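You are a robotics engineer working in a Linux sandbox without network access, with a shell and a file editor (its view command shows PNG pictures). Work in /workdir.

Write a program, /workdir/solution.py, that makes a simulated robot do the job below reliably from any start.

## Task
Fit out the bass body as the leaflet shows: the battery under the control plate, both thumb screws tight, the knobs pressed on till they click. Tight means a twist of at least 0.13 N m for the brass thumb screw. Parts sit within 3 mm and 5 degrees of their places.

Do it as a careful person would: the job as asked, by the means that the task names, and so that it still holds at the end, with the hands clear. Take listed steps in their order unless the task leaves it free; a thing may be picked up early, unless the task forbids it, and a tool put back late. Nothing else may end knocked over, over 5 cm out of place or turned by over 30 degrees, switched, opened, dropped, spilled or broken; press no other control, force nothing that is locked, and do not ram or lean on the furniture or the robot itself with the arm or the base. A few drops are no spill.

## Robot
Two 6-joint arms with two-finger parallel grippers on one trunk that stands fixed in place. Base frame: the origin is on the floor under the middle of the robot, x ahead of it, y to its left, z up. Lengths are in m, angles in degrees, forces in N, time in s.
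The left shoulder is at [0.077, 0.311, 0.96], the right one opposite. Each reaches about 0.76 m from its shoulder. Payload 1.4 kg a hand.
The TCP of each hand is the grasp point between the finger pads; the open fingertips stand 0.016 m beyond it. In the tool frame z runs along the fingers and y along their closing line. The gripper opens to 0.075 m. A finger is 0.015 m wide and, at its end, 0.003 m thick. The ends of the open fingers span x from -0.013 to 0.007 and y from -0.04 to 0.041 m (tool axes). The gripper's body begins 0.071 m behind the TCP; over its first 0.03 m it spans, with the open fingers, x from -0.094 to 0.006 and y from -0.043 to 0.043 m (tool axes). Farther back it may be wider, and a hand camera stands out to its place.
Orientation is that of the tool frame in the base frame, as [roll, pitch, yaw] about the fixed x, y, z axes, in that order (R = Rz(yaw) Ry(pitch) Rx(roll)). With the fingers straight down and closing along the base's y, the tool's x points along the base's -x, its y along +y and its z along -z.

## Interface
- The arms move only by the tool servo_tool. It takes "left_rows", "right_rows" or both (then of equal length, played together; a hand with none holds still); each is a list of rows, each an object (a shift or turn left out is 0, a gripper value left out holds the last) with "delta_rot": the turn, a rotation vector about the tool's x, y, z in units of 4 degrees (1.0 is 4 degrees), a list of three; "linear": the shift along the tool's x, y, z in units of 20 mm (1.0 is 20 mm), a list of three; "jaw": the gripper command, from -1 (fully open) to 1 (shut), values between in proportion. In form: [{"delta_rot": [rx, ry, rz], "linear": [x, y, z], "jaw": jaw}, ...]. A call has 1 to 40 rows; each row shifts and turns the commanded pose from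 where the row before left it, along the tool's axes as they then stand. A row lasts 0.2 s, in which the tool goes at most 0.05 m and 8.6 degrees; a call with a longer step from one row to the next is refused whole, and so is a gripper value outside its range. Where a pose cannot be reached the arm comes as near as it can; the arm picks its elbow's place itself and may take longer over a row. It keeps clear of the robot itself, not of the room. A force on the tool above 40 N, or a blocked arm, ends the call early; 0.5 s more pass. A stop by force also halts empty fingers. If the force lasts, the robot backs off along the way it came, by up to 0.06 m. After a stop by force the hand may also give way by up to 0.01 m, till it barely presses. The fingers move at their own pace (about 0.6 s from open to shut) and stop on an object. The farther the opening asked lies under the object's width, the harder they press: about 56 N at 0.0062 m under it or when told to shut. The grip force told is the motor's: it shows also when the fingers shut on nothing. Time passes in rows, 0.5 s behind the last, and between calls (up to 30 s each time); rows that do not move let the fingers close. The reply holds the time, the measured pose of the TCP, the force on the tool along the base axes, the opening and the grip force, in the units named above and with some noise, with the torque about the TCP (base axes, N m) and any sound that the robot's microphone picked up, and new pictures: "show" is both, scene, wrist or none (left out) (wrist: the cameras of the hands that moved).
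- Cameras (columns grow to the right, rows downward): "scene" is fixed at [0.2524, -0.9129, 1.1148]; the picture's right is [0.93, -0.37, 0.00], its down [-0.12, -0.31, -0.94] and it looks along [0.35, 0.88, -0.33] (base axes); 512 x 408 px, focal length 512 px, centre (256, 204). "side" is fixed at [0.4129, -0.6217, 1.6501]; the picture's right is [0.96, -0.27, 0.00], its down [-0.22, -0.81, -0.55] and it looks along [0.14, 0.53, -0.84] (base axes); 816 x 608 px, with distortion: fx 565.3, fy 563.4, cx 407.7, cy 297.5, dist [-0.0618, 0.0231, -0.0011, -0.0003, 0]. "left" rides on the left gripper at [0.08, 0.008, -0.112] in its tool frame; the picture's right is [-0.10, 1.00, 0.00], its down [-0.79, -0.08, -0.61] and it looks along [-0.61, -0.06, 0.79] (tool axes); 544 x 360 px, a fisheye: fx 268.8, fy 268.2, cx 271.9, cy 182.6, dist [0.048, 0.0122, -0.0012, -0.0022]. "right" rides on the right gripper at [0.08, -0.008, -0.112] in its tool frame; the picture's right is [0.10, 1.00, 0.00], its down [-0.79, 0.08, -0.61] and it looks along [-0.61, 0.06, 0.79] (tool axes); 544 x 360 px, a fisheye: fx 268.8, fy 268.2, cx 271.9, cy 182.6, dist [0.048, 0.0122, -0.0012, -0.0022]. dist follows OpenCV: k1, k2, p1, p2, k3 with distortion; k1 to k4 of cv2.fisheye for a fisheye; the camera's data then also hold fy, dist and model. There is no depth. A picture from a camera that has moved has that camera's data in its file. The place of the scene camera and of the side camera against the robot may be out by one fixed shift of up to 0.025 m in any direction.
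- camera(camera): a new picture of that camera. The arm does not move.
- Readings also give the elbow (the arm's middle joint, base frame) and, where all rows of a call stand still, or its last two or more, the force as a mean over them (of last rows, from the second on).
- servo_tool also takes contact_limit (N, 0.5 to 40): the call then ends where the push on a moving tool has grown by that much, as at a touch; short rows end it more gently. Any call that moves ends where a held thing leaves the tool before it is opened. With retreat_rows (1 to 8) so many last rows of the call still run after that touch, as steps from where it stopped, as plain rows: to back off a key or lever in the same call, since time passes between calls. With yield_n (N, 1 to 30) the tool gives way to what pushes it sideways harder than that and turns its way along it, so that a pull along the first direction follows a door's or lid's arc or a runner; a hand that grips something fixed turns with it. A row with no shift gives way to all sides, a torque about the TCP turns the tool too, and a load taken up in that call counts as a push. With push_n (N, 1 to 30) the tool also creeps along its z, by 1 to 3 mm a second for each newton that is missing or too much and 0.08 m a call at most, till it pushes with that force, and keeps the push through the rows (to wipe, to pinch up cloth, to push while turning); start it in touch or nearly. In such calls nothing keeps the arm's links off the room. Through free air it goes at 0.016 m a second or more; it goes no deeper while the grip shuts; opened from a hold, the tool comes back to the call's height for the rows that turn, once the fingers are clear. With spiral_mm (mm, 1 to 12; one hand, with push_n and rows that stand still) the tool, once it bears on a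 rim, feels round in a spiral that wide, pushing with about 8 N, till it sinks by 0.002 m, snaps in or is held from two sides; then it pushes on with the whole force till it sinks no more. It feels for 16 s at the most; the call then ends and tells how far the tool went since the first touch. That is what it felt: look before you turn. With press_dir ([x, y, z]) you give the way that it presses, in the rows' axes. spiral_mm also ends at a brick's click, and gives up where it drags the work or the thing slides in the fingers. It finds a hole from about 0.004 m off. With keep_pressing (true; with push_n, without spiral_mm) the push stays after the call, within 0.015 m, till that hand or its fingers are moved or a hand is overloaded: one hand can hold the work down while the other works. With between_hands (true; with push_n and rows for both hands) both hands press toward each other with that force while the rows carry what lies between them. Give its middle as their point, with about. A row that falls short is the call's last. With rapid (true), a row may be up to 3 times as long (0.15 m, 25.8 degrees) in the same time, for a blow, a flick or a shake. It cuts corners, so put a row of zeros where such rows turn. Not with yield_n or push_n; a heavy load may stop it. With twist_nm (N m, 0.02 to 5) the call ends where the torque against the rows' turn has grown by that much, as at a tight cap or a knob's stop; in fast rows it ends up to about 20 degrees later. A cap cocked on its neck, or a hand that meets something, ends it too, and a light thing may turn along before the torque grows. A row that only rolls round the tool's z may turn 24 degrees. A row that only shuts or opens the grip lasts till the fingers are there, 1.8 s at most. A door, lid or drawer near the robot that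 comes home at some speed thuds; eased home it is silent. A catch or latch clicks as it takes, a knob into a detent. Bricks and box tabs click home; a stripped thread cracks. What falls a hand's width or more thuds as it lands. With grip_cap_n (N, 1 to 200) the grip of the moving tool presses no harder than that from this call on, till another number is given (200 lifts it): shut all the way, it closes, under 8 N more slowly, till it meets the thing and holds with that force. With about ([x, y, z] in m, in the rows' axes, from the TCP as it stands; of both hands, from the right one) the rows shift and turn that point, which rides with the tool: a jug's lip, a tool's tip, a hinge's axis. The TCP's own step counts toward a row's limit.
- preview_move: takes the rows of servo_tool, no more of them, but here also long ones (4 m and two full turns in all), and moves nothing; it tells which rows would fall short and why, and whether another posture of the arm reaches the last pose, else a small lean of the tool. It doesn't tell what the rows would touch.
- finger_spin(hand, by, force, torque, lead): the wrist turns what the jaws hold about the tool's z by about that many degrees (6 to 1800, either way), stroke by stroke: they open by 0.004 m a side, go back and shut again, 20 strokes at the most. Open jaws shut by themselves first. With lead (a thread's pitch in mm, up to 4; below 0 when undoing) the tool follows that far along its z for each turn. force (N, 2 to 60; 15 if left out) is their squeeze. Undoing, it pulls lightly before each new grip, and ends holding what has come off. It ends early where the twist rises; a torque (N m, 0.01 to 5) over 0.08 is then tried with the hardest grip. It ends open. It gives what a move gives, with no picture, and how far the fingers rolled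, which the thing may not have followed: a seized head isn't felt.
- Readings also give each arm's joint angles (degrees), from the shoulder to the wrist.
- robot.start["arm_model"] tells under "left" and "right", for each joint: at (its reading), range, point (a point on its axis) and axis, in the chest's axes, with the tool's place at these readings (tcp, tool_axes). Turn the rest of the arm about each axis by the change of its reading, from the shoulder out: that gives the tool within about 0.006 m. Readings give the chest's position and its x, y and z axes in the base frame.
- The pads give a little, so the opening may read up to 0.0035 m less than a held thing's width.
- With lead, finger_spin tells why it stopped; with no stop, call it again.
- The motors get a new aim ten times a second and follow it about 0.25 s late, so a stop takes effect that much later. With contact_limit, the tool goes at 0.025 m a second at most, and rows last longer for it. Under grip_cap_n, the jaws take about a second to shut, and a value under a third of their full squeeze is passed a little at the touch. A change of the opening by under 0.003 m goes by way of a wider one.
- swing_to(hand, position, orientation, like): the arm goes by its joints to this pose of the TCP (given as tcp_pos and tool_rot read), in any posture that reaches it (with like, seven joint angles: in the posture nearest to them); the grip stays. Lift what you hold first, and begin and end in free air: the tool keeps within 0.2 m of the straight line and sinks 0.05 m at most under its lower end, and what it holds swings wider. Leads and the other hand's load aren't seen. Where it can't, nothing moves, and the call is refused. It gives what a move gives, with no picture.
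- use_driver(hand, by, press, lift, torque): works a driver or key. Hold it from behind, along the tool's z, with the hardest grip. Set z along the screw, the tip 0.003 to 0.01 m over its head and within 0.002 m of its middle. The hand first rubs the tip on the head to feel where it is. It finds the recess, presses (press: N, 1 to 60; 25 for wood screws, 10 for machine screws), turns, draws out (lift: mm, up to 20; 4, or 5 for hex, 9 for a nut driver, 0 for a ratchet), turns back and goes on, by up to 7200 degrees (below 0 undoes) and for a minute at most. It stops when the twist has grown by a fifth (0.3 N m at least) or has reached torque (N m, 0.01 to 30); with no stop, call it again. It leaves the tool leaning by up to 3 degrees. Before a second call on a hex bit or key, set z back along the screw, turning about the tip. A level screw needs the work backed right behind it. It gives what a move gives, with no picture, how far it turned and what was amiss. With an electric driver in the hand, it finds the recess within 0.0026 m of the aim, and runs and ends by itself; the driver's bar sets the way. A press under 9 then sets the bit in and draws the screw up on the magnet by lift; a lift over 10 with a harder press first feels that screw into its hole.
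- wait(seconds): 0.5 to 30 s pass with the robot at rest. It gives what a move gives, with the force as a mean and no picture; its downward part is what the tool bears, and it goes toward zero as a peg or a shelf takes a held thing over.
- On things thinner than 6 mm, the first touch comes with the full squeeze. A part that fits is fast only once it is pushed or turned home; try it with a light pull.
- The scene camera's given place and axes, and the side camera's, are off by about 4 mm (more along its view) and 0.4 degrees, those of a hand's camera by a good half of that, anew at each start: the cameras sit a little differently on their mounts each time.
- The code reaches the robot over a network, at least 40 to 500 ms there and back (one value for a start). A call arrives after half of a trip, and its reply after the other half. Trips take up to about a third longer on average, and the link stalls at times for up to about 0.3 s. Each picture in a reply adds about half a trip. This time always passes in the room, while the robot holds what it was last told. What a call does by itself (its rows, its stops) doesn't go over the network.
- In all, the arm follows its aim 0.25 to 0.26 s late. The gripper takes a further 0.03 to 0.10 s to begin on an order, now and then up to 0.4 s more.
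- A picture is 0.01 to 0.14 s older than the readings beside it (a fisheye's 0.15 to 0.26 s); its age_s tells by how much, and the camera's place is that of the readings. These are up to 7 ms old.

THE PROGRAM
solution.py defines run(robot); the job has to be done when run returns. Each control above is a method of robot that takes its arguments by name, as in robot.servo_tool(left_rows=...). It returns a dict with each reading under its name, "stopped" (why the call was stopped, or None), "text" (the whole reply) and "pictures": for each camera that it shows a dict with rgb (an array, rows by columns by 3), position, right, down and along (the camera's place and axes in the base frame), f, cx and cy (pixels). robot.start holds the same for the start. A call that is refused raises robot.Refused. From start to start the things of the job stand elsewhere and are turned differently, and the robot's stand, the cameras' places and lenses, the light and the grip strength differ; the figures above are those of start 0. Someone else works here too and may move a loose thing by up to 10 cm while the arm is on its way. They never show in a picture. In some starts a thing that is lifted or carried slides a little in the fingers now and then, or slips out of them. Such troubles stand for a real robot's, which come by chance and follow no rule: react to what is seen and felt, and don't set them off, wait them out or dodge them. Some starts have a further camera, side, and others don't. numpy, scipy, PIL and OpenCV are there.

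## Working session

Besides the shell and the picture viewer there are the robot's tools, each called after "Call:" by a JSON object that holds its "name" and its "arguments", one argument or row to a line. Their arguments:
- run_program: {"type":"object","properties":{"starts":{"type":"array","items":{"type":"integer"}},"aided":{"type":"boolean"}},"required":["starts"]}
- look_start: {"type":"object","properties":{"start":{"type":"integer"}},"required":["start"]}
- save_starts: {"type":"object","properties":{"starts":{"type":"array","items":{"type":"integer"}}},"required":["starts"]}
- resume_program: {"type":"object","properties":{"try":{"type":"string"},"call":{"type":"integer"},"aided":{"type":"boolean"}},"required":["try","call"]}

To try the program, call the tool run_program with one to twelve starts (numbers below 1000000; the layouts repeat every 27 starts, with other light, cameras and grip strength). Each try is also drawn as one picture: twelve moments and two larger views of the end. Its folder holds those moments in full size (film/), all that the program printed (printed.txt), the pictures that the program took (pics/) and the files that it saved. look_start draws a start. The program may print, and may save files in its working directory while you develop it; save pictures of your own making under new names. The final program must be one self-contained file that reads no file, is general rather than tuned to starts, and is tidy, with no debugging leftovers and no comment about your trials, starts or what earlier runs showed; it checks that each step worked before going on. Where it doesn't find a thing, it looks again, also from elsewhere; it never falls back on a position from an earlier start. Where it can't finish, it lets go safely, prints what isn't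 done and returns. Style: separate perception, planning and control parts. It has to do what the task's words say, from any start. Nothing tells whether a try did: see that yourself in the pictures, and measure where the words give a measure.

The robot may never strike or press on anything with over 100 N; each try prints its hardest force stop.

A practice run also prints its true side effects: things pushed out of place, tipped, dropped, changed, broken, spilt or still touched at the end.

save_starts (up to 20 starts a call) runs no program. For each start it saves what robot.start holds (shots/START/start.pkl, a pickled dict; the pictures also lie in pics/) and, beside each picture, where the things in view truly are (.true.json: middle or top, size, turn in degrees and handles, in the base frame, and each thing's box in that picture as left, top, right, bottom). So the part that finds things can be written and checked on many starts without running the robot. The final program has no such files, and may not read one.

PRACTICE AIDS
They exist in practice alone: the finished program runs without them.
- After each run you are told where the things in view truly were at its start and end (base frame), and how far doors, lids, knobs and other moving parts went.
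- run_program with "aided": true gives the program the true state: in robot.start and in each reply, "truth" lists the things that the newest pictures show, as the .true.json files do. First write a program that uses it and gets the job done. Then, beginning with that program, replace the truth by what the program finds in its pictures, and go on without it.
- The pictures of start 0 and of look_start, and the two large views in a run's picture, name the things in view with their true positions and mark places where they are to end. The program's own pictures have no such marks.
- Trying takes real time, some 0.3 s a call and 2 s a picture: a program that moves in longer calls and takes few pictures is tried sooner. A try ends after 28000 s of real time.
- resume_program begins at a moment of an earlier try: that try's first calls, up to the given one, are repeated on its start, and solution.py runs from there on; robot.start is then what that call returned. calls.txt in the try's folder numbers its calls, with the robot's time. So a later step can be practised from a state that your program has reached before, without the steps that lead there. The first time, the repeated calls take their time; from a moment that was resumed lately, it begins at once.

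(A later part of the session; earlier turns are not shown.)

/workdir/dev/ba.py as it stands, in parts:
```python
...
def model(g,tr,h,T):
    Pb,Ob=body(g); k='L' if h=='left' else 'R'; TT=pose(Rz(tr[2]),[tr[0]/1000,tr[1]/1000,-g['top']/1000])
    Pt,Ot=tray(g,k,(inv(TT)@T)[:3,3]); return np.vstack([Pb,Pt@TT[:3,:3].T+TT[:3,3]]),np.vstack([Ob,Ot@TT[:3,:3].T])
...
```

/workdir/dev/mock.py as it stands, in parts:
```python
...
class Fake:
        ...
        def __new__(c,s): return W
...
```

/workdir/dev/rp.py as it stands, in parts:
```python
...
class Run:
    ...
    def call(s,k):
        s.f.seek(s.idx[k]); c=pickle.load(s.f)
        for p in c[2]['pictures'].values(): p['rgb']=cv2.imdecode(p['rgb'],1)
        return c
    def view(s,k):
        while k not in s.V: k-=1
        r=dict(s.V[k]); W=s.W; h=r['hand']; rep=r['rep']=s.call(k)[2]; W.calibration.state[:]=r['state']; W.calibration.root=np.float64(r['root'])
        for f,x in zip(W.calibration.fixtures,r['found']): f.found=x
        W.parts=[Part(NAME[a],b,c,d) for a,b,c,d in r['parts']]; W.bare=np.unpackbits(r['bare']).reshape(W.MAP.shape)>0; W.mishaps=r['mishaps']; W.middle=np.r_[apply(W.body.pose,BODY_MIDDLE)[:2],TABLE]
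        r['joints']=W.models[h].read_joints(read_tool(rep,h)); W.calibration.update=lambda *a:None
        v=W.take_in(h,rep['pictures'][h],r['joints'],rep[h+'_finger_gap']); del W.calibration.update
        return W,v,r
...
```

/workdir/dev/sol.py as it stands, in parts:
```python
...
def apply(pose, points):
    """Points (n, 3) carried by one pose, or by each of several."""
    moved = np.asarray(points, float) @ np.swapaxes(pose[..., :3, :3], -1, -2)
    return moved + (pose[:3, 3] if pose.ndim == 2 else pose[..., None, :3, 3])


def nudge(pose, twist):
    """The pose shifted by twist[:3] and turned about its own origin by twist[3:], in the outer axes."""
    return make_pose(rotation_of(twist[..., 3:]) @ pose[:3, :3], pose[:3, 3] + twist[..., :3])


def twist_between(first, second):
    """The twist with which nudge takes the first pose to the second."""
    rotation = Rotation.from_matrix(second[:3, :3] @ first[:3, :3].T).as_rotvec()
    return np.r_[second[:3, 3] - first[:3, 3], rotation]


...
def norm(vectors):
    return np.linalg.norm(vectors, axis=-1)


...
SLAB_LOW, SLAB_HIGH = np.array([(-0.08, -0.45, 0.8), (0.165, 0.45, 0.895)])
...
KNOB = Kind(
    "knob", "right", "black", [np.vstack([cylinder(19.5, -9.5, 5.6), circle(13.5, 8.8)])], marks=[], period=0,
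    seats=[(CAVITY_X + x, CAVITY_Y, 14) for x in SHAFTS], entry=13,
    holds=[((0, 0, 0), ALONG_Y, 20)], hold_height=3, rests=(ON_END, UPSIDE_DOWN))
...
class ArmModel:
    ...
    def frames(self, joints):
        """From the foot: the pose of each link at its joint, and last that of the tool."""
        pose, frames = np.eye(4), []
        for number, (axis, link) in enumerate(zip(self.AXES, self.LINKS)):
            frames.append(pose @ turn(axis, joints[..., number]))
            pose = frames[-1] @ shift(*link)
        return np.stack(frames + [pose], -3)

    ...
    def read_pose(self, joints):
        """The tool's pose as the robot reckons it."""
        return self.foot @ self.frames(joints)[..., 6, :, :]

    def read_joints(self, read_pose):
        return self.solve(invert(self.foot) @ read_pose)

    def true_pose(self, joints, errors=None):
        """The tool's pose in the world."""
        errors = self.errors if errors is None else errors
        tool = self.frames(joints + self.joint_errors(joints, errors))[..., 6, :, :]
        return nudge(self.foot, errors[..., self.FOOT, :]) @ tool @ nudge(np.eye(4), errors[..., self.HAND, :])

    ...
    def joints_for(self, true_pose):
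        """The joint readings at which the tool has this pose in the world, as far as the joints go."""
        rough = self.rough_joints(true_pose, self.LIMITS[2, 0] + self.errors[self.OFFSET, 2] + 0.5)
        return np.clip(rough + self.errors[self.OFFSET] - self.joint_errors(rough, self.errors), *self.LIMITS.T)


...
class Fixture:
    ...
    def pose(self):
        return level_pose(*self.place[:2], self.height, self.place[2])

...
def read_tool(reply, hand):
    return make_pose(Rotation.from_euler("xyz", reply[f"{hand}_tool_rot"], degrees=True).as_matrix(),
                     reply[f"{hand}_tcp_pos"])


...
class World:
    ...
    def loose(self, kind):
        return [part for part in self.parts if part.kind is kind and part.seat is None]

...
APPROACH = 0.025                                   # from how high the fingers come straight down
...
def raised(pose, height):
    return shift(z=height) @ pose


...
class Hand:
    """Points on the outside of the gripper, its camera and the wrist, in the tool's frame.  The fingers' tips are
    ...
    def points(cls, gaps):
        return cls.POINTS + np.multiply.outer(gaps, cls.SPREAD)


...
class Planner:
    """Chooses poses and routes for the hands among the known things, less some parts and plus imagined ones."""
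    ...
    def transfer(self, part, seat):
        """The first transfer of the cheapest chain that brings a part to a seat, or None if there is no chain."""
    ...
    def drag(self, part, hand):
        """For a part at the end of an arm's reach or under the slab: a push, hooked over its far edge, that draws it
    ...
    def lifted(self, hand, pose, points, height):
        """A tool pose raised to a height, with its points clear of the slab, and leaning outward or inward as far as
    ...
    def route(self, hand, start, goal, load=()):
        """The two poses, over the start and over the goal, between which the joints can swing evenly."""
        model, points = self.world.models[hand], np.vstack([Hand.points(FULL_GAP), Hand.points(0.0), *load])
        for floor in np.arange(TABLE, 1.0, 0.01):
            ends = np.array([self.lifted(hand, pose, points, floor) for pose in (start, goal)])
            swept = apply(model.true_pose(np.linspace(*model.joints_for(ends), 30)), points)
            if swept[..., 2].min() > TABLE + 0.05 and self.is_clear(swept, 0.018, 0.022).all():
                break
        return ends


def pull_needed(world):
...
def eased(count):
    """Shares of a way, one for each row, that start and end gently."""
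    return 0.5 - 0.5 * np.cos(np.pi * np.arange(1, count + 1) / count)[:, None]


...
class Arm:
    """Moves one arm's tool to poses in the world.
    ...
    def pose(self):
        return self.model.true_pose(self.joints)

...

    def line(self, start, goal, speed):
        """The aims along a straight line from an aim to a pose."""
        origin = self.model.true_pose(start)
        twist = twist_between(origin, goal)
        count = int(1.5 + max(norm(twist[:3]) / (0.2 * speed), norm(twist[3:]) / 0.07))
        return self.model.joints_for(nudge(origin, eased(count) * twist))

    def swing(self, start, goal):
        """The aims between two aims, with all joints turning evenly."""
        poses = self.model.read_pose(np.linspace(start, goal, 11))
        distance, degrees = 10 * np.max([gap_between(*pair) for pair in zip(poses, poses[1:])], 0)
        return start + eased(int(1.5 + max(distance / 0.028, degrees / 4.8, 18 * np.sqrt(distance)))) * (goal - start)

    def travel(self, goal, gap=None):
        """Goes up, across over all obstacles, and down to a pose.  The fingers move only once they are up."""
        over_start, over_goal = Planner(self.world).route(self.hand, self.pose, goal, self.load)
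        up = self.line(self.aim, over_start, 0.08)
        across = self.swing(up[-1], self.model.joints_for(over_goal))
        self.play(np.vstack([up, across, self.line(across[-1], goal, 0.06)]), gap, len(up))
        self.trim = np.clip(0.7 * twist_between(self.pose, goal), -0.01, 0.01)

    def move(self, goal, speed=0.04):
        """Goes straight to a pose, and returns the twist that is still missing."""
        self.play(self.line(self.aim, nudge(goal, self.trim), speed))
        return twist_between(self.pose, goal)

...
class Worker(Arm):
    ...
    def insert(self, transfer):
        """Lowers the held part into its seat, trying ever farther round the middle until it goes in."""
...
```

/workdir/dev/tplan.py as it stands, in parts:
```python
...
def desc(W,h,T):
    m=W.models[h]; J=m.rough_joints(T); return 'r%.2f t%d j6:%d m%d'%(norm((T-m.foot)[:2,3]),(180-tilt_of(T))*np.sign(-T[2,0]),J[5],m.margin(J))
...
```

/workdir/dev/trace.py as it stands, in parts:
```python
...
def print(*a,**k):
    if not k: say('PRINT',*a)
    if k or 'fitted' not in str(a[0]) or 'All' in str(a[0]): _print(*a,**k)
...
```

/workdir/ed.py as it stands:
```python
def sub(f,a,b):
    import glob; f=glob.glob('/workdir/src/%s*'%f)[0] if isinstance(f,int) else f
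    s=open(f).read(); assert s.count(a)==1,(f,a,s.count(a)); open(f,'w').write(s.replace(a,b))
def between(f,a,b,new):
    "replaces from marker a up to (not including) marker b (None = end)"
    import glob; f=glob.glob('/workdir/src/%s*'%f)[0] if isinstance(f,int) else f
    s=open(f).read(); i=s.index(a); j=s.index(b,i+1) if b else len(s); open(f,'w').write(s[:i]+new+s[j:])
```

Call:
{"name": "run_program", "arguments": {
  "starts": [47,74,101,128,155,38,51,39,46,53],
  "aided": true
}}

```text
start 47: the program ran to its end; ended at 270 s after 103 calls; force stops 0; side effects: none; picture: runs/024_start47/film.png
truly, at the start (base frame, m): sunburst bass body middle [0.456, 0.088, 0.749], turned -2.0 degrees; long black pickup middle [0.41, 0.412, 0.737], turned 5.0 degrees; short cream pickup middle [0.304, 0.359, 0.737], turned -60.0 degrees; short cream pickup middle [0.664, 0.34, 0.732], turned -47.0 degrees; brass saddle middle [0.46, 0.362, 0.732], turned -123.0 degrees; brass saddle middle [0.206, 0.377, 0.727], turned 7.0 degrees; brass saddle middle [0.505, 0.449, 0.732], turned -91.0 degrees; brass saddle middle [0.269, 0.496, 0.727], turned -135.0 degrees; rosewood thumb rest middle [0.6, -0.108, 0.728], turned 4.0 degrees; blue block battery middle [0.496, -0.35, 0.728], turned -179.0 degrees; control plate middle [0.578, -0.244, 0.735], turned 85.0 degrees; brass thumb screw middle [0.409, -0.15, 0.735], turned 149.0 degrees; brass thumb screw middle [0.283, -0.344, 0.73], turned 38.0 degrees; black control knob middle [0.423, -0.363, 0.729], turned -41.0 degrees; black control knob middle [0.185, -0.208, 0.729], turned 151.0 degrees; black control knob middle [0.356, -0.134, 0.734], turned 127.0 degrees
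truly, at the end (base frame, m): sunburst bass body middle [0.456, 0.088, 0.749], turned -2.0 degrees; long black pickup middle [0.41, 0.412, 0.737], turned 5.0 degrees; short cream pickup middle [0.304, 0.359, 0.737], turned -60.0 degrees; short cream pickup middle [0.664, 0.34, 0.732], turned -47.0 degrees; brass saddle middle [0.46, 0.362, 0.732], turned -123.0 degrees; brass saddle middle [0.206, 0.377, 0.727], turned 7.0 degrees; brass saddle middle [0.505, 0.449, 0.732], turned -91.0 degrees; brass saddle middle [0.269, 0.496, 0.727], turned -135.0 degrees; rosewood thumb rest middle [0.6, -0.108, 0.728], turned 4.0 degrees; blue block battery middle [0.496, -0.35, 0.728], turned -179.0 degrees; control plate middle [0.313, 0.013, 0.766], turned 179.0 degrees; brass thumb screw middle [0.408, -0.15, 0.735], turned 149.0 degrees; brass thumb screw middle [0.283, -0.344, 0.73], turned 38.0 degrees; black control knob middle [0.423, -0.363, 0.729], turned -41.0 degrees; black control knob middle [0.351, 0.012, 0.776], turned -79.0 degrees; black control knob middle [0.356, -0.134, 0.734], turned 127.0 degrees
control plate fitted
knob fitted
NOT DONE: 4 x saddle, 2 x cream pickup, 1 x long pickup, 1 x thumb rest, 1 x battery, 2 x thumb screw, 2 x knob
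103 calls, cpu 24 s, wall 331 s

start 74: the program ran to its end; ended at 336 s after 133 calls; force stops 0; side effects: none; picture: runs/024_start74/film.png
truly, at the start (base frame, m): sunburst bass body middle [0.456, 0.088, 0.749], turned -2.0 degrees; long black pickup middle [0.41, 0.412, 0.737], turned 5.0 degrees; short cream pickup middle [0.304, 0.359, 0.737], turned -60.0 degrees; short cream pickup middle [0.664, 0.34, 0.732], turned -47.0 degrees; brass saddle middle [0.46, 0.362, 0.732], turned -123.0 degrees; brass saddle middle [0.206, 0.377, 0.727], turned 7.0 degrees; brass saddle middle [0.505, 0.449, 0.732], turned -91.0 degrees; brass saddle middle [0.269, 0.496, 0.727], turned -135.0 degrees; rosewood thumb rest middle [0.6, -0.108, 0.728], turned 4.0 degrees; blue block battery middle [0.496, -0.35, 0.728], turned -179.0 degrees; control plate middle [0.578, -0.244, 0.735], turned 85.0 degrees; brass thumb screw middle [0.409, -0.15, 0.735], turned 149.0 degrees; brass thumb screw middle [0.283, -0.344, 0.73], turned 38.0 degrees; black control knob middle [0.423, -0.363, 0.729], turned -41.0 degrees; black control knob middle [0.185, -0.208, 0.729], turned 151.0 degrees; black control knob middle [0.356, -0.134, 0.734], turned 127.0 degrees
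truly, at the end (base frame, m): sunburst bass body middle [0.456, 0.088, 0.749], turned -2.0 degrees; long black pickup middle [0.41, 0.412, 0.737], turned 5.0 degrees; short cream pickup middle [0.304, 0.359, 0.737], turned -60.0 degrees; short cream pickup middle [0.664, 0.34, 0.732], turned -47.0 degrees; brass saddle middle [0.46, 0.362, 0.732], turned -123.0 degrees; brass saddle middle [0.206, 0.377, 0.727], turned 7.0 degrees; brass saddle middle [0.505, 0.449, 0.732], turned -91.0 degrees; brass saddle middle [0.269, 0.496, 0.727], turned -135.0 degrees; rosewood thumb rest middle [0.6, -0.108, 0.728], turned 4.0 degrees; blue block battery middle [0.496, -0.35, 0.728], turned -179.0 degrees; control plate middle [0.312, 0.013, 0.766], turned 178.0 degrees; brass thumb screw middle [0.408, -0.15, 0.735], turned 149.0 degrees; brass thumb screw middle [0.283, -0.344, 0.73], turned 38.0 degrees; black control knob middle [0.423, -0.363, 0.729], turned -41.0 degrees; black control knob middle [0.274, 0.014, 0.776], turned 100.0 degrees; black control knob middle [0.356, -0.134, 0.734], turned 127.0 degrees
control plate stopped in row 18 (right hand): the held thing left the tool; the commanded pose is now the measured one
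control plate fitted
knob fitted
NOT DONE: 4 x saddle, 2 x cream pickup, 1 x long pickup, 1 x thumb rest, 1 x battery, 2 x thumb screw, 2 x knob
133 calls, cpu 33 s, wall 401 s

start 101: the program ran to its end; ended at 228 s after 97 calls; force stops 0; side effects: none; picture: runs/024_start101/film.png
truly, at the start (base frame, m): sunburst bass body middle [0.456, 0.088, 0.749], turned -2.0 degrees; long black pickup middle [0.41, 0.412, 0.737], turned 5.0 degrees; short cream pickup middle [0.304, 0.359, 0.737], turned -60.0 degrees; short cream pickup middle [0.664, 0.34, 0.732], turned -47.0 degrees; brass saddle middle [0.46, 0.362, 0.732], turned -123.0 degrees; brass saddle middle [0.206, 0.377, 0.727], turned 7.0 degrees; brass saddle middle [0.505, 0.449, 0.732], turned -91.0 degrees; brass saddle middle [0.269, 0.496, 0.727], turned -135.0 degrees; rosewood thumb rest middle [0.6, -0.108, 0.728], turned 4.0 degrees; blue block battery middle [0.496, -0.35, 0.728], turned -179.0 degrees; control plate middle [0.578, -0.244, 0.735], turned 85.0 degrees; brass thumb screw middle [0.409, -0.15, 0.735], turned 149.0 degrees; brass thumb screw middle [0.283, -0.344, 0.73], turned 38.0 degrees; black control knob middle [0.423, -0.363, 0.729], turned -41.0 degrees; black control knob middle [0.185, -0.208, 0.729], turned 151.0 degrees; black control knob middle [0.356, -0.134, 0.734], turned 127.0 degrees
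truly, at the end (base frame, m): sunburst bass body middle [0.456, 0.088, 0.749], turned -2.0 degrees; long black pickup middle [0.41, 0.412, 0.737], turned 5.0 degrees; short cream pickup middle [0.304, 0.359, 0.737], turned -60.0 degrees; short cream pickup middle [0.664, 0.34, 0.732], turned -47.0 degrees; brass saddle middle [0.46, 0.362, 0.732], turned -123.0 degrees; brass saddle middle [0.206, 0.377, 0.727], turned 7.0 degrees; brass saddle middle [0.505, 0.449, 0.732], turned -91.0 degrees; brass saddle middle [0.269, 0.496, 0.727], turned -135.0 degrees; rosewood thumb rest middle [0.6, -0.108, 0.728], turned 4.0 degrees; blue block battery middle [0.496, -0.35, 0.728], turned -179.0 degrees; control plate middle [0.313, 0.012, 0.766], turned 178.0 degrees; brass thumb screw middle [0.409, -0.15, 0.735], turned 149.0 degrees; brass thumb screw middle [0.283, -0.344, 0.73], turned 38.0 degrees; black control knob middle [0.423, -0.363, 0.729], turned -41.0 degrees; black control knob middle [0.351, 0.011, 0.776], turned -84.0 degrees; black control knob middle [0.356, -0.134, 0.734], turned 127.0 degrees
control plate fitted
knob fitted
NOT DONE: 4 x saddle, 2 x cream pickup, 1 x long pickup, 1 x thumb rest, 1 x battery, 2 x thumb screw, 2 x knob
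97 calls, cpu 23 s, wall 295 s

start 128: the program ran to its end; ended at 200 s after 89 calls; force stops 0; side effects: none; picture: runs/024_start128/film.png
truly, at the start (base frame, m): sunburst bass body middle [0.456, 0.088, 0.749], turned -2.0 degrees; long black pickup middle [0.41, 0.412, 0.737], turned 5.0 degrees; short cream pickup middle [0.304, 0.359, 0.737], turned -60.0 degrees; short cream pickup middle [0.664, 0.34, 0.732], turned -47.0 degrees; brass saddle middle [0.46, 0.362, 0.732], turned -123.0 degrees; brass saddle middle [0.206, 0.377, 0.727], turned 7.0 degrees; brass saddle middle [0.505, 0.449, 0.732], turned -91.0 degrees; brass saddle middle [0.269, 0.496, 0.727], turned -135.0 degrees; rosewood thumb rest middle [0.6, -0.108, 0.728], turned 4.0 degrees; blue block battery middle [0.496, -0.35, 0.728], turned -179.0 degrees; control plate middle [0.578, -0.244, 0.735], turned 85.0 degrees; brass thumb screw middle [0.409, -0.15, 0.735], turned 149.0 degrees; brass thumb screw middle [0.283, -0.344, 0.73], turned 38.0 degrees; black control knob middle [0.423, -0.363, 0.729], turned -41.0 degrees; black control knob middle [0.185, -0.208, 0.729], turned 151.0 degrees; black control knob middle [0.356, -0.134, 0.734], turned 127.0 degrees
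truly, at the end (base frame, m): sunburst bass body middle [0.456, 0.088, 0.749], turned -2.0 degrees; long black pickup middle [0.41, 0.412, 0.737], turned 5.0 degrees; short cream pickup middle [0.304, 0.359, 0.737], turned -60.0 degrees; short cream pickup middle [0.664, 0.34, 0.732], turned -47.0 degrees; brass saddle middle [0.46, 0.362, 0.732], turned -123.0 degrees; brass saddle middle [0.206, 0.377, 0.727], turned 7.0 degrees; brass saddle middle [0.505, 0.449, 0.732], turned -91.0 degrees; brass saddle middle [0.269, 0.496, 0.727], turned -135.0 degrees; rosewood thumb rest middle [0.6, -0.108, 0.728], turned 4.0 degrees; blue block battery middle [0.496, -0.35, 0.728], turned -179.0 degrees; control plate middle [0.312, 0.014, 0.766], turned -2.0 degrees; brass thumb screw middle [0.409, -0.15, 0.735], turned 149.0 degrees; brass thumb screw middle [0.283, -0.344, 0.73], turned 38.0 degrees; black control knob middle [0.35, 0.013, 0.776], turned -40.0 degrees; black control knob middle [0.185, -0.208, 0.729], turned 151.0 degrees; black control knob middle [0.356, -0.134, 0.734], turned 127.0 degrees
control plate fitted
knob the arm fell short of a pose
knob fitted
NOT DONE: 4 x saddle, 2 x cream pickup, 1 x long pickup, 1 x thumb rest, 1 x battery, 2 x thumb screw, 2 x knob
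89 calls, cpu 22 s, wall 250 s

start 155: the program ran to its end; ended at 200 s after 85 calls; force stops 0; side effects: none; picture: runs/024_start155/film.png
truly, at the start (base frame, m): sunburst bass body middle [0.456, 0.088, 0.749], turned -2.0 degrees; long black pickup middle [0.41, 0.412, 0.737], turned 5.0 degrees; short cream pickup middle [0.304, 0.359, 0.737], turned -60.0 degrees; short cream pickup middle [0.664, 0.34, 0.732], turned -47.0 degrees; brass saddle middle [0.46, 0.362, 0.732], turned -123.0 degrees; brass saddle middle [0.206, 0.377, 0.727], turned 8.0 degrees; brass saddle middle [0.505, 0.449, 0.732], turned -91.0 degrees; brass saddle middle [0.269, 0.496, 0.727], turned -135.0 degrees; rosewood thumb rest middle [0.6, -0.108, 0.728], turned 4.0 degrees; blue block battery middle [0.497, -0.35, 0.728], turned -179.0 degrees; control plate middle [0.578, -0.244, 0.735], turned 85.0 degrees; brass thumb screw middle [0.409, -0.15, 0.735], turned 149.0 degrees; brass thumb screw middle [0.283, -0.344, 0.73], turned 38.0 degrees; black control knob middle [0.424, -0.363, 0.729], turned -41.0 degrees; black control knob middle [0.185, -0.207, 0.729], turned 151.0 degrees; black control knob middle [0.356, -0.134, 0.734], turned 127.0 degrees
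truly, at the end (base frame, m): sunburst bass body middle [0.456, 0.088, 0.749], turned -2.0 degrees; long black pickup middle [0.41, 0.412, 0.737], turned 5.0 degrees; short cream pickup middle [0.304, 0.359, 0.737], turned -60.0 degrees; short cream pickup middle [0.664, 0.34, 0.732], turned -47.0 degrees; brass saddle middle [0.46, 0.362, 0.732], turned -123.0 degrees; brass saddle middle [0.206, 0.377, 0.727], turned 8.0 degrees; brass saddle middle [0.505, 0.449, 0.732], turned -91.0 degrees; brass saddle middle [0.269, 0.496, 0.727], turned -135.0 degrees; rosewood thumb rest middle [0.6, -0.108, 0.728], turned 4.0 degrees; blue block battery middle [0.497, -0.35, 0.728], turned -179.0 degrees; control plate middle [0.312, 0.013, 0.766], turned 178.0 degrees; brass thumb screw middle [0.409, -0.15, 0.735], turned 149.0 degrees; brass thumb screw middle [0.283, -0.344, 0.73], turned 38.0 degrees; black control knob middle [0.35, 0.012, 0.776], turned -39.0 degrees; black control knob middle [0.185, -0.207, 0.729], turned 151.0 degrees; black control knob middle [0.356, -0.134, 0.734], turned 127.0 degrees
control plate fitted
knob the arm fell short of a pose
knob fitted
NOT DONE: 4 x saddle, 2 x cream pickup, 1 x long pickup, 1 x thumb rest, 1 x battery, 2 x thumb screw, 2 x knob
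85 calls, cpu 22 s, wall 261 s

start 38: the program ran to its end; ended at 416 s after 149 calls; force stops 0; side effects: none; picture: runs/024_start38/film.png
truly, at the start (base frame, m): sunburst bass body middle [0.553, -0.005, 0.749], turned 0.0 degrees; long black pickup middle [0.478, 0.235, 0.737], turned -60.0 degrees; short cream pickup middle [0.325, 0.302, 0.732], turned 115.0 degrees; short cream pickup middle [0.705, 0.221, 0.732], turned 26.0 degrees; brass saddle middle [0.571, 0.411, 0.727], turned -12.0 degrees; brass saddle middle [0.325, 0.217, 0.727], turned 107.0 degrees; brass saddle middle [0.435, 0.452, 0.728], turned 161.0 degrees; brass saddle middle [0.725, 0.31, 0.727], turned 34.0 degrees; rosewood thumb rest middle [0.598, -0.437, 0.728], turned 163.0 degrees; blue block battery middle [0.296, -0.253, 0.728], turned -69.0 degrees; control plate middle [0.704, -0.27, 0.734], turned 70.0 degrees; brass thumb screw middle [0.495, -0.339, 0.735], turned 73.0 degrees; brass thumb screw middle [0.45, -0.224, 0.735], turned -34.0 degrees; black control knob middle [0.374, -0.349, 0.734], turned 67.0 degrees; black control knob middle [0.537, -0.411, 0.729], turned -166.0 degrees; black control knob middle [0.518, -0.455, 0.729], turned -156.0 degrees
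truly, at the end (base frame, m): sunburst bass body middle [0.553, -0.005, 0.749], turned 0.0 degrees; long black pickup middle [0.478, 0.235, 0.737], turned -60.0 degrees; short cream pickup middle [0.325, 0.302, 0.732], turned 115.0 degrees; short cream pickup middle [0.705, 0.221, 0.732], turned 26.0 degrees; brass saddle middle [0.571, 0.411, 0.727], turned -12.0 degrees; brass saddle middle [0.369, -0.028, 0.772], turned 0.0 degrees; brass saddle middle [0.435, 0.452, 0.728], turned 161.0 degrees; brass saddle middle [0.725, 0.31, 0.727], turned 34.0 degrees; rosewood thumb rest middle [0.598, -0.437, 0.728], turned 163.0 degrees; blue block battery middle [0.296, -0.253, 0.728], turned -69.0 degrees; control plate middle [0.704, -0.27, 0.734], turned 70.0 degrees; brass thumb screw middle [0.495, -0.339, 0.735], turned 73.0 degrees; brass thumb screw middle [0.45, -0.224, 0.735], turned -34.0 degrees; black control knob middle [0.374, -0.349, 0.734], turned 67.0 degrees; black control knob middle [0.537, -0.411, 0.729], turned -166.0 degrees; black control knob middle [0.518, -0.455, 0.729], turned -156.0 degrees
saddle dropped
saddle it isn't where it was seen
saddle fitted
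NOT DONE: 2 x cream pickup, 1 x long pickup, 1 x thumb rest, 1 x battery, 1 x control plate, 2 x thumb screw, 3 x knob
149 calls, cpu 52 s, wall 513 s

start 51: the program ran to its end; ended at 317 s after 118 calls; force stops 0; side effects: none; picture: runs/024_start51/film.png
truly, at the start (base frame, m): sunburst bass body middle [0.517, 0.049, 0.749], turned 0.0 degrees; long black pickup middle [0.446, 0.351, 0.737], turned 100.0 degrees; short cream pickup middle [0.339, 0.463, 0.732], turned -111.0 degrees; short cream pickup middle [0.272, 0.353, 0.732], turned 148.0 degrees; brass saddle middle [0.279, 0.271, 0.727], turned -108.0 degrees; brass saddle middle [0.342, 0.352, 0.732], turned 134.0 degrees; brass saddle middle [0.649, 0.34, 0.727], turned -70.0 degrees; brass saddle middle [0.611, 0.261, 0.727], turned -40.0 degrees; rosewood thumb rest middle [0.628, -0.174, 0.728], turned -102.0 degrees; blue block battery middle [0.244, -0.309, 0.728], turned -48.0 degrees; control plate middle [0.557, -0.245, 0.742], turned -90.0 degrees; brass thumb screw middle [0.244, -0.227, 0.73], turned -71.0 degrees; brass thumb screw middle [0.536, -0.401, 0.73], turned -1.0 degrees; black control knob middle [0.638, -0.278, 0.729], turned 176.0 degrees; black control knob middle [0.39, -0.193, 0.734], turned -134.0 degrees; black control knob middle [0.46, -0.208, 0.734], turned 136.0 degrees
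truly, at the end (base frame, m): sunburst bass body middle [0.517, 0.049, 0.749], turned 0.0 degrees; long black pickup middle [0.446, 0.351, 0.737], turned 100.0 degrees; short cream pickup middle [0.339, 0.463, 0.732], turned -111.0 degrees; short cream pickup middle [0.272, 0.353, 0.732], turned 148.0 degrees; brass saddle middle [0.279, 0.271, 0.727], turned -108.0 degrees; brass saddle middle [0.333, 0.023, 0.772], turned 0.0 degrees; brass saddle middle [0.649, 0.34, 0.727], turned -70.0 degrees; brass saddle middle [0.611, 0.261, 0.727], turned -40.0 degrees; rosewood thumb rest middle [0.628, -0.174, 0.728], turned -102.0 degrees; blue block battery middle [0.244, -0.309, 0.728], turned -48.0 degrees; control plate middle [0.557, -0.245, 0.742], turned -90.0 degrees; brass thumb screw middle [0.244, -0.227, 0.73], turned -71.0 degrees; brass thumb screw middle [0.536, -0.401, 0.73], turned -1.0 degrees; black control knob middle [0.638, -0.278, 0.729], turned 176.0 degrees; black control knob middle [0.39, -0.193, 0.734], turned -134.0 degrees; black control knob middle [0.46, -0.208, 0.734], turned 136.0 degrees
saddle dropped
saddle fitted
NOT DONE: 2 x cream pickup, 1 x long pickup, 1 x thumb rest, 1 x battery, 1 x control plate, 2 x thumb screw, 3 x knob
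118 calls, cpu 29 s, wall 357 s

start 39: the program ran to its end; ended at 338 s after 130 calls; force stops 0; side effects: none; picture: runs/024_start39/film.png
truly, at the start (base frame, m): sunburst bass body middle [0.51, 0.036, 0.749], turned -2.0 degrees; long black pickup middle [0.292, 0.448, 0.732], turned -100.0 degrees; short cream pickup middle [0.45, 0.358, 0.737], turned -59.0 degrees; short cream pickup middle [0.282, 0.366, 0.732], turned -66.0 degrees; brass saddle middle [0.425, 0.279, 0.732], turned 47.0 degrees; brass saddle middle [0.676, 0.239, 0.727], turned 92.0 degrees; brass saddle middle [0.26, 0.303, 0.727], turned -61.0 degrees; brass saddle middle [0.385, 0.292, 0.732], turned -116.0 degrees; rosewood thumb rest middle [0.555, -0.376, 0.728], turned -3.0 degrees; blue block battery middle [0.633, -0.185, 0.728], turned -94.0 degrees; control plate middle [0.563, -0.247, 0.742], turned -90.0 degrees; brass thumb screw middle [0.429, -0.247, 0.735], turned 118.0 degrees; brass thumb screw middle [0.629, -0.316, 0.73], turned 152.0 degrees; black control knob middle [0.372, -0.384, 0.729], turned -103.0 degrees; black control knob middle [0.251, -0.174, 0.729], turned -9.0 degrees; black control knob middle [0.458, -0.324, 0.734], turned 168.0 degrees
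truly, at the end (base frame, m): sunburst bass body middle [0.51, 0.036, 0.749], turned -2.0 degrees; long black pickup middle [0.292, 0.448, 0.732], turned -100.0 degrees; short cream pickup middle [0.45, 0.358, 0.737], turned -59.0 degrees; short cream pickup middle [0.282, 0.366, 0.732], turned -66.0 degrees; brass saddle middle [0.325, 0.019, 0.772], turned -3.0 degrees; brass saddle middle [0.676, 0.239, 0.727], turned 92.0 degrees; brass saddle middle [0.26, 0.303, 0.727], turned -61.0 degrees; brass saddle middle [0.385, 0.292, 0.732], turned -116.0 degrees; rosewood thumb rest middle [0.555, -0.376, 0.728], turned -3.0 degrees; blue block battery middle [0.633, -0.185, 0.728], turned -94.0 degrees; control plate middle [0.563, -0.247, 0.742], turned -90.0 degrees; brass thumb screw middle [0.429, -0.247, 0.735], turned 118.0 degrees; brass thumb screw middle [0.629, -0.316, 0.73], turned 152.0 degrees; black control knob middle [0.372, -0.384, 0.729], turned -103.0 degrees; black control knob middle [0.251, -0.174, 0.729], turned -9.0 degrees; black control knob middle [0.458, -0.324, 0.734], turned 168.0 degrees
saddle dropped
saddle fitted
NOT DONE: 2 x cream pickup, 1 x long pickup, 1 x thumb rest, 1 x battery, 1 x control plate, 2 x thumb screw, 3 x knob
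130 calls, cpu 30 s, wall 393 s

start 46: the program ran to its end; ended at 500 s after 191 calls; force stops 0; side effects: none; picture: runs/024_start46/film.png
truly, at the start (base frame, m): sunburst bass body middle [0.502, -0.114, 0.749], turned -1.0 degrees; long black pickup middle [0.536, 0.21, 0.737], turned 177.0 degrees; short cream pickup middle [0.456, 0.129, 0.737], turned -20.0 degrees; short cream pickup middle [0.5, 0.319, 0.732], turned 4.0 degrees; brass saddle middle [0.706, 0.103, 0.727], turned -89.0 degrees; brass saddle middle [0.259, 0.177, 0.727], turned 116.0 degrees; brass saddle middle [0.277, 0.317, 0.727], turned 164.0 degrees; brass saddle middle [0.387, 0.159, 0.732], turned -16.0 degrees; rosewood thumb rest middle [0.243, -0.357, 0.728], turned 58.0 degrees; blue block battery middle [0.661, -0.428, 0.728], turned -13.0 degrees; control plate middle [0.563, -0.397, 0.742], turned -90.0 degrees; brass thumb screw middle [0.43, -0.442, 0.735], turned -17.0 degrees; brass thumb screw middle [0.364, -0.452, 0.735], turned 145.0 degrees; black control knob middle [0.5, -0.473, 0.734], turned 0.0 degrees; black control knob middle [0.458, -0.371, 0.734], turned 47.0 degrees; black control knob middle [0.361, -0.539, 0.729], turned 138.0 degrees
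truly, at the end (base frame, m): sunburst bass body middle [0.502, -0.115, 0.749], turned -1.0 degrees; long black pickup middle [0.536, 0.21, 0.737], turned 177.0 degrees; short cream pickup middle [0.456, 0.129, 0.737], turned -20.0 degrees; short cream pickup middle [0.5, 0.319, 0.732], turned 4.0 degrees; brass saddle middle [0.706, 0.103, 0.727], turned -89.0 degrees; brass saddle middle [0.259, 0.177, 0.727], turned 116.0 degrees; brass saddle middle [0.277, 0.317, 0.727], turned 164.0 degrees; brass saddle middle [0.387, 0.159, 0.732], turned -16.0 degrees; rosewood thumb rest middle [0.243, -0.357, 0.728], turned 58.0 degrees; blue block battery middle [0.661, -0.428, 0.728], turned -13.0 degrees; control plate middle [0.358, -0.191, 0.766], turned 179.0 degrees; brass thumb screw middle [0.432, -0.193, 0.77], turned -14.0 degrees; brass thumb screw middle [0.364, -0.452, 0.735], turned 145.0 degrees; black control knob middle [0.5, -0.473, 0.734], turned 0.0 degrees; black control knob middle [0.458, -0.371, 0.734], turned 47.0 degrees; black control knob middle [0.361, -0.539, 0.729], turned 138.0 degrees
control plate fitted
thumb screw dropped
thumb screw it isn't where it was seen
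thumb screw fitted
NOT DONE: 4 x saddle, 2 x cream pickup, 1 x long pickup, 1 x thumb rest, 1 x battery, 3 x knob
191 calls, cpu 43 s, wall 594 s

start 53: the program ran to its end; ended at 782 s after 229 calls; force stops 0; side effects: none; picture: runs/024_start53/film.png
truly, at the start (base frame, m): sunburst bass body middle [0.56, -0.064, 0.749], turned 2.0 degrees; long black pickup middle [0.714, 0.166, 0.732], turned 63.0 degrees; short cream pickup middle [0.304, 0.207, 0.732], turned 94.0 degrees; short cream pickup middle [0.552, 0.239, 0.737], turned 111.0 degrees; brass saddle middle [0.71, 0.235, 0.727], turned 124.0 degrees; brass saddle middle [0.597, 0.376, 0.727], turned -31.0 degrees; brass saddle middle [0.538, 0.383, 0.727], turned -142.0 degrees; brass saddle middle [0.588, 0.178, 0.732], turned 161.0 degrees; rosewood thumb rest middle [0.715, -0.285, 0.728], turned 159.0 degrees; blue block battery middle [0.415, -0.467, 0.728], turned 4.0 degrees; control plate middle [0.613, -0.347, 0.742], turned -90.0 degrees; brass thumb screw middle [0.302, -0.319, 0.73], turned 24.0 degrees; brass thumb screw middle [0.513, -0.277, 0.735], turned -10.0 degrees; black control knob middle [0.304, -0.428, 0.729], turned 85.0 degrees; black control knob middle [0.447, -0.275, 0.734], turned -153.0 degrees; black control knob middle [0.539, -0.509, 0.729], turned 61.0 degrees
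truly, at the end (base frame, m): sunburst bass body middle [0.56, -0.064, 0.749], turned 2.0 degrees; long black pickup middle [0.714, 0.166, 0.732], turned 63.0 degrees; short cream pickup middle [0.304, 0.207, 0.732], turned 94.0 degrees; short cream pickup middle [0.552, 0.239, 0.737], turned 111.0 degrees; brass saddle middle [0.71, 0.235, 0.727], turned 124.0 degrees; brass saddle middle [0.597, 0.376, 0.727], turned -31.0 degrees; brass saddle middle [0.538, 0.383, 0.727], turned -142.0 degrees; brass saddle middle [0.588, 0.178, 0.732], turned 161.0 degrees; rosewood thumb rest middle [0.715, -0.285, 0.728], turned 159.0 degrees; blue block battery middle [0.415, -0.467, 0.728], turned 4.0 degrees; control plate middle [0.422, -0.15, 0.766], turned 2.0 degrees; brass thumb screw middle [0.446, -0.076, 0.762], turned -52.0 degrees; brass thumb screw middle [0.513, -0.277, 0.735], turned -10.0 degrees; black control knob middle [0.304, -0.428, 0.729], turned 85.0 degrees; black control knob middle [0.447, -0.275, 0.734], turned -153.0 degrees; black control knob middle [0.539, -0.509, 0.729], turned 61.0 degrees
control plate fitted
thumb screw dropped
thumb screw none
NOT DONE: 4 x saddle, 2 x cream pickup, 1 x long pickup, 1 x thumb rest, 1 x battery, 1 x thumb screw, 3 x knob
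229 calls, cpu 77 s, wall 843 s
```

```bash
cd /workdir; for s in 47 74 101 128 155; do N=1500 W=300 ./tt 024 $s 'found knob|PICK knob|PUSH|PRINT k|!' | grep -v snap; done; N=3000 W=200 ./tt 024 128 | tail -0; grep -n -A12 PUSH runs/024_start128/trace.txt | cut -c1-200
```

```text
81 found knob(177,-206,728 y0 t0 s0.83) TRUE [0.2 -0.4 0.1] yaw+151 tilt0 z0.729
81 PICK knob r seat 0 w20 r0.15 t-37 j6:16 m46 > r0.42 t-36 j6:-58 m21 [0. 0. 7.] [342. 13.5 776. ]
102 PRINT knob fitted
58 ! servo_tool {'stopped': 'stopped in row 18 (right hand): the held thing left the tool; the commanded pose is now the measured one', 'stopped in row 18 (right hand)': 'the held thing left the tool; the commanded pose is now the measured one'}
103 found knob(175,-206,729 y-1 t0 s0.80) TRUE [1.3 -0.2 -0.4] yaw+152 tilt0 z0.729
103 PICK knob r seat 2 w20 r0.16 t-36 j6:17 m46 > r0.37 t-35 j6:86 m31 [5. 0. 5.] [266.1 16.2 776. ]
132 PRINT knob fitted
75 found knob(176,-206,728 y3 t0 s0.85) TRUE [1.4 -1. 0.1] yaw+147 tilt0 z0.729
75 PICK knob r seat 0 w20 r0.16 t-36 j6:14 m45 > r0.42 t-35 j6:-57 m21 [5. 0. 7.] [341.8 13.4 776. ]
96 PRINT knob fitted
60 found knob(171,-207,729 y0 t0 s0.84) TRUE [1. -0.2 -0.1] yaw+150 tilt0 z0.729
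60 PUSH r r0.14 t50 j6:-77 m36 [44. -0. -0.]
61 ! servo_tool {'right hand out of reach, approached as far as the arm can': "row 40 (row 40: the arm would meet the robot's body; short by 0.004 m and 0.0 degrees)"}
62 PRINT knob the arm fell short of a pose
67 found knob(410,-362,729 y-2 t0 s0.72) TRUE [0. -0.1 -0.7] yaw-38 tilt0 z0.729
67 PICK knob r seat 0 w20 r0.36 t0 j6:-6 m54 > r0.42 t0 j6:45 m39 [0. 0. 3.] [337.1 12.4 776. ]
88 PRINT knob fitted
55 found knob(171,-207,729 y2 t0 s0.82) TRUE [0.5 1.4 -0.3] yaw+148 tilt0 z0.729
55 PUSH r r0.14 t50 j6:-77 m36 [44. -0. -0.]
56 ! servo_tool {'right hand out of reach, approached as far as the arm can': "row 40 (row 40: the arm would meet the robot's body; short by 0.003 m and 0.0 degrees)"}
57 PRINT knob the arm fell short of a pose
62 found knob(410,-362,730 y-3 t0 s0.85) TRUE [-0.3 -0.2 -1.2] yaw-37 tilt0 z0.729
62 PICK knob r seat 0 w20 r0.36 t0 j6:-5 m54 > r0.42 t0 j6:45 m38 [0. 0. 3.] [336.1 12.8 776. ]
84 PRINT knob fitted
36:60 PUSH r r0.14 t50 j6:-77 m36 [44. -0. -0.]
37-61    ! servo_tool {'right hand out of reach, approached as far as the arm can': "row 40 (row 40: the arm would meet the robot's body; short by 0.004 m and 0.0 degrees)"}
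38-62 PRINT knob the arm fell short of a pose
39-62 == inspect knob(411,-363,729 y0 t0 s0.70)
40-65 look r 0/0 83/89 | 
41-67 look r 88/92 67/131 | 
42-67  fit knob  0.95/1.00 [-0.1 -0.   0.1  0.1  0.1 -0.2] 0.92/1.00 [ 0.3 -0.3 -0.1  2.8  3.   0.7] TRUE [ 0.  -0.1 -0.7] yaw-38 tilt0 z0.729
43-67 found knob(410,-362,729 y-2 t0 s0.72) TRUE [ 0.  -0.1 -0.7] yaw-38 tilt0 z0.729
44-67 PICK knob r seat 0  w20 r0.36 t0 j6:-6 m54 > r0.42 t0 j6:45 m39 [0. 0. 3.] [337.1  12.4 776. ]
45-69 look r 0/0 78/78 | 
46-69 confirm True [1.0, 0.99] [ 0.5  0.2 -0.1 -0.  -0.1 -0. ] TRUE [-0.9 -0.5 -0.6] yaw-38 tilt0 z0.729
47-73  descend [ 0.2 -0.7  0.1] trim [ 0.4 -0.3 -1.8]
48-76  lift True 19.1 gap 18.1>18.1
```

```bash
cd /workdir/dev; export OMP_NUM_THREADS=1 OPENBLAS_NUM_THREADS=1; cat > n.py <<'EOF'
from rp import *
np.set_printoptions(precision=0,suppress=True,linewidth=200)
def info(R,k,h):
    rep=R.call(k)[2]; T=read_tool(rep,h); m=R.W.models[h]; J=m.read_joints(T)
    out=[]
    for TT in (T,m.true_pose(J)):
        Q=Hand.points(rep[h+'_finger_gap']); P=apply(TT,Q); d=norm(np.maximum(np.maximum(SLAB_LOW-P,P-SLAB_HIGH),0)); i=d.argmin(); out+=[int(d[i]*1000),Q[i]*1000,P[i]*1000]
    print(k,T[:3,3]*1000,J,*out,(m.foot@m.frames(J))[2:5,:3,3].ravel()*1000)
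for n,k in ((128,61),(155,56)):
    R=Run('024',n); W,v,r=R.view(k); info(R,k,'right')
    p=min(W.loose(KNOB),key=lambda p:p.pose[0,3]); pu=Planner(W,p).drag(p,'right'); print(pu.tool[:3,3]*1000, W.models['right'].read_pose(W.models['right'].joints_for(raised(pu.tool,APPROACH)))[:3,3]*1000)
for n,ks in ((47,range(82,92)),(74,range(104,114))):
    R=Run('024',n); R.view(ks[2])
    for k in ks[::2]: info(R,k,'right')
EOF
python n.py
```

```text
61 [ 205. -204.  850.] [ 20.  21. 108.  84. -28. -81.] 26 [ 5.  4. 16.] [ 192. -205.  839.] 17 [ 5.  4. 16.] [ 183. -209.  843.] [ 168. -261. 1206.  351. -194. 1046.  312. -208.  984.]
[ 167. -207.  751.] [ 174. -201.  771.]
56 [ 205. -203.  850.] [ 20.  21. 108.  85. -28. -81.] 26 [ 5.  4. 16.] [ 192. -204.  839.] 17 [ 5.  4. 16.] [ 183. -208.  843.] [ 169. -260. 1206.  351. -194. 1046.  312. -208.  984.]
[ 167. -206.  751.] [ 174. -201.  772.]
82 [ 185. -205.  764.] [ 20.  41. 111.  61. -12.  16.] 17 [  94.  -24. -114.] [ 173. -232.  910.] 23 [  89.   24. -114.] [ 181. -183.  913.] [ 241. -234. 1160.  353. -194.  938.  316. -207.  876.]
84 [ 185. -203.  756.] [ 20.  42. 111.  59. -13.  16.] 9 [  94.  -24. -114.] [ 171. -231.  902.] 16 [  94.  -24. -114.] [ 175. -230.  907.] [ 245. -232. 1156.  352. -193.  931.  315. -207.  868.]
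86 [ 182. -202.  743.] [ 20.  45. 111.  57. -13.  16.] 0 [ 100.  -24. -114.] [ 165. -230.  893.] 5 [ 100.  -24. -114.] [ 169. -230.  899.] [ 253. -228. 1147.  350. -192.  917.  313. -206.  854.]
88 [ 184. -202.  737.] [ 20.  46. 111.  56. -13.  16.] 0 [ 100.  -24. -114.] [ 165. -231.  887.] 4 [ 100.  -24. -114.] [ 170. -230.  893.] [ 257. -227. 1143.  351. -192.  912.  314. -206.  850.]
90 [ 184. -202.  760.] [ 20.  41. 111.  60. -13.  16.] 12 [  94.  -24. -114.] [ 171. -230.  906.] 19 [  94.  -24. -114.] [ 175. -230.  912.] [ 242. -232. 1158.  351. -192.  934.  314. -206.  872.]
104 [ 191. -205.  760.] [ 20.  40. 111.  60. -11.  17.] 14 [  94.  -24. -114.] [ 173. -231.  907.] 21 [  94.  -24. -114.] [ 176. -231.  913.] [ 240. -236. 1161.  354. -196.  940.  318. -208.  876.]
106 [ 187. -203.  754.] [ 20.  42. 111.  59. -12.  17.] 9 [  94.  -24. -114.] [ 172. -229.  901.] 15 [  94.  -24. -114.] [ 175. -229.  907.] [ 245. -233. 1156.  353. -194.  931.  316. -207.  868.]
108 [ 188. -202.  741.] [ 20.  45. 111.  56. -12.  18.] 1 [ 100.  -24. -114.] [ 167. -228.  891.] 5 [ 100.  -24. -114.] [ 170. -228.  897.] [ 253. -229. 1148.  352. -192.  919.  316. -205.  856.]
110 [ 189. -202.  735.] [ 20.  46. 110.  55. -12.  17.] 3 [ 100.  -24. -114.] [ 168. -228.  885.] 6 [ 100.  -24. -114.] [ 171. -228.  891.] [ 258. -227. 1143.  354. -192.  912.  318. -206.  849.]
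112 [ 190. -202.  756.] [ 20.  42. 110.  59. -12.  17.] 11 [ 100.  -24. -114.] [ 169. -228.  906.] 18 [  94.  -24. -114.] [ 177. -229.  909.] [ 244. -233. 1157.  355. -193.  933.  318. -206.  870.]
```

```bash
cd /workdir; cat > /tmp/e4.py <<'EOF'
import sys; sys.path.insert(0,'/workdir')
from ed import *
sub(50,'''"""The two poses, over the start and over the goal, between which the joints can swing evenly."""''',
'''"""The ways up from the start and from the goal, as lists of poses, between whose tops the joints can swing
        evenly.  From under the slab such a way first leads out."""''')
sub(50,"""                break
        return ends
""","""                break
        return [[self.lifted(hand, pose, points, min(floor, pose[2, 3] + 0.02)), end]
                if pose[0, 3] < SLAB_HIGH[0] + 0.03 else [end] for pose, end in zip((start, goal), ends)]
""")
sub(60,'''    def line(self, start, goal, speed):
        """The aims along a straight line from an aim to a pose."""
        origin = self.model.true_pose(start)
        twist = twist_between(origin, goal)
        count = int(1.5 + max(norm(twist[:3]) / (0.2 * speed), norm(twist[3:]) / 0.07))
        return self.model.joints_for(nudge(origin, eased(count) * twist))
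''','''    def line(self, start, goals, speed):
        """The aims along straight lines from an aim through some poses."""
        aims = start[None]
        for goal in goals:
            origin = self.model.true_pose(aims[-1])
            twist = twist_between(origin, goal)
            count = int(1.5 + max(norm(twist[:3]) / (0.2 * speed), norm(twist[3:]) / 0.07))
            aims = np.vstack([aims, self.model.joints_for(nudge(origin, eased(count) * twist))])
        return aims[1:]
''')
sub(60,"""        over_start, over_goal = Planner(self.world).route(self.hand, self.pose, goal, self.load)
        up = self.line(self.aim, over_start, 0.08)
        across = self.swing(up[-1], self.model.joints_for(over_goal))
        self.play(np.vstack([up, across, self.line(across[-1], goal, 0.06)]), gap, len(up))
""","""        from_start, (*from_goal, over_goal) = Planner(self.world).route(self.hand, self.pose, goal, self.load)
        up = self.line(self.aim, from_start, 0.08)
        across = self.swing(up[-1], self.model.joints_for(over_goal))
        self.play(np.vstack([up, across, self.line(across[-1], [*from_goal, goal], 0.06)]), gap, len(up))
""")
sub(60,"self.line(self.aim, nudge(goal, self.trim), speed)","self.line(self.aim, [nudge(goal, self.trim)], speed)")
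EOF
python /tmp/e4.py && python build.py - && awk 'length>120' dev/sol.py; grep -n "\.line(" dev/sol.py dev/trace.py; cd dev;  export OMP_NUM_THREADS=1 OPENBLAS_NUM_THREADS=1; cat > n.py <<'EOF'
from rp import *
from tplan import desc
import types
np.set_printoptions(precision=0,suppress=True,linewidth=200)
LOW=np.array([-.08,-.45,.82])
for n,k,xy in ((128,60,None),(128,60,(.159,-.124)),(128,60,(.165,-.35)),(74,103,None),(47,81,None)):
    R=Run('024',n); W,v,r=R.view(k); m=W.models['right']
    p=min(W.loose(KNOB),key=lambda p:p.pose[0,3])
    p.pose[:2,3]=xy or {128:(.171,-.207),74:(.175,-.206),47:(.177,-.206)}[n]
    for rep in range(3):
        P=Planner(W,p); t=P.transfer(p,0); pu=t or P.drag(p,'right'); tool=p.pose@t.grasp if t else pu.tool; g=.044 if t else 0.
        a=Arm.__new__(Arm); a.world,a.hand,a.model,a.joints,a.aim,a.part=W,'right',m,r['joints'],r['joints'],None
        def play(aims,*x):
            aims=np.vstack([aims,m.joints_for(tool)])
            Q=Hand.points(g); Q=Q[Q[:,0]<.012]; PP=apply(m.read_pose(aims),Q); d=norm(np.maximum(np.maximum(LOW-PP,PP-SLAB_HIGH),0)).min(1); print(n,xy,pu.hand,desc(W,'right',tool),len(aims),int(d.min()*1000),d.argmin(),d[-2:]*1000)
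        a.play=play; a.travel(raised(tool,APPROACH)); W.mishaps=W.mishaps+[tool]
EOF
python n.py; python mock.py '[20]' 0.004 0.004 | tail -c 700
```

```text
dev/sol.py:1702:        up = self.line(self.aim, from_start, 0.08)
dev/sol.py:1704:        self.play(np.vstack([up, across, self.line(across[-1], [*from_goal, goal], 0.06)]), gap, len(up))
dev/sol.py:1709:        self.play(self.line(self.aim, [nudge(goal, self.trim)], speed))
128 None right r0.15 t-36 j6:16 m44 13 43 11 [44. 57.]
128 None right r0.15 t-36 j6:16 m44 13 43 11 [44. 57.]
128 None right r0.15 t-36 j6:16 m44 13 43 11 [44. 57.]
128 (0.159, -0.124) right r0.21 t-54 j6:95 m22 49 17 47 [18. 20.]
128 (0.159, -0.124) right r0.20 t54 j6:-60 m41 54 13 53 [13. 13.]
128 (0.159, -0.124) right r0.20 t-45 j6:53 m36 24 8 22 [ 9. 16.]
128 (0.165, -0.35) right r0.11 t-50 j6:-88 m29 50 20 49 [20. 20.]
128 (0.165, -0.35) right r0.11 t-50 j6:75 m35 37 19 36 [20. 20.]
128 (0.165, -0.35) right r0.11 t-45 j6:-38 m43 29 12 28 [12. 12.]
74 None right r0.16 t-37 j6:16 m45 12 43 10 [44. 57.]
74 None right r0.16 t-37 j6:16 m45 12 43 10 [44. 57.]
74 None right r0.16 t-37 j6:20 m47 15 38 13 [39. 50.]
47 None right r0.16 t-35 j6:16 m46 11 43 9 [43. 55.]
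47 None right r0.16 t-35 j6:16 m46 11 43 9 [43. 55.]
47 None right r0.16 t-35 j6:16 m46 11 43 9 [43. 55.]
20 pinch@ [0.21 0.38 0.73] saddle: force | pinch@ [0.21 0.38 0.73] saddle: force | cream pickup: force | All parts are fitted. | 630 calls 3486 rows 17s
```

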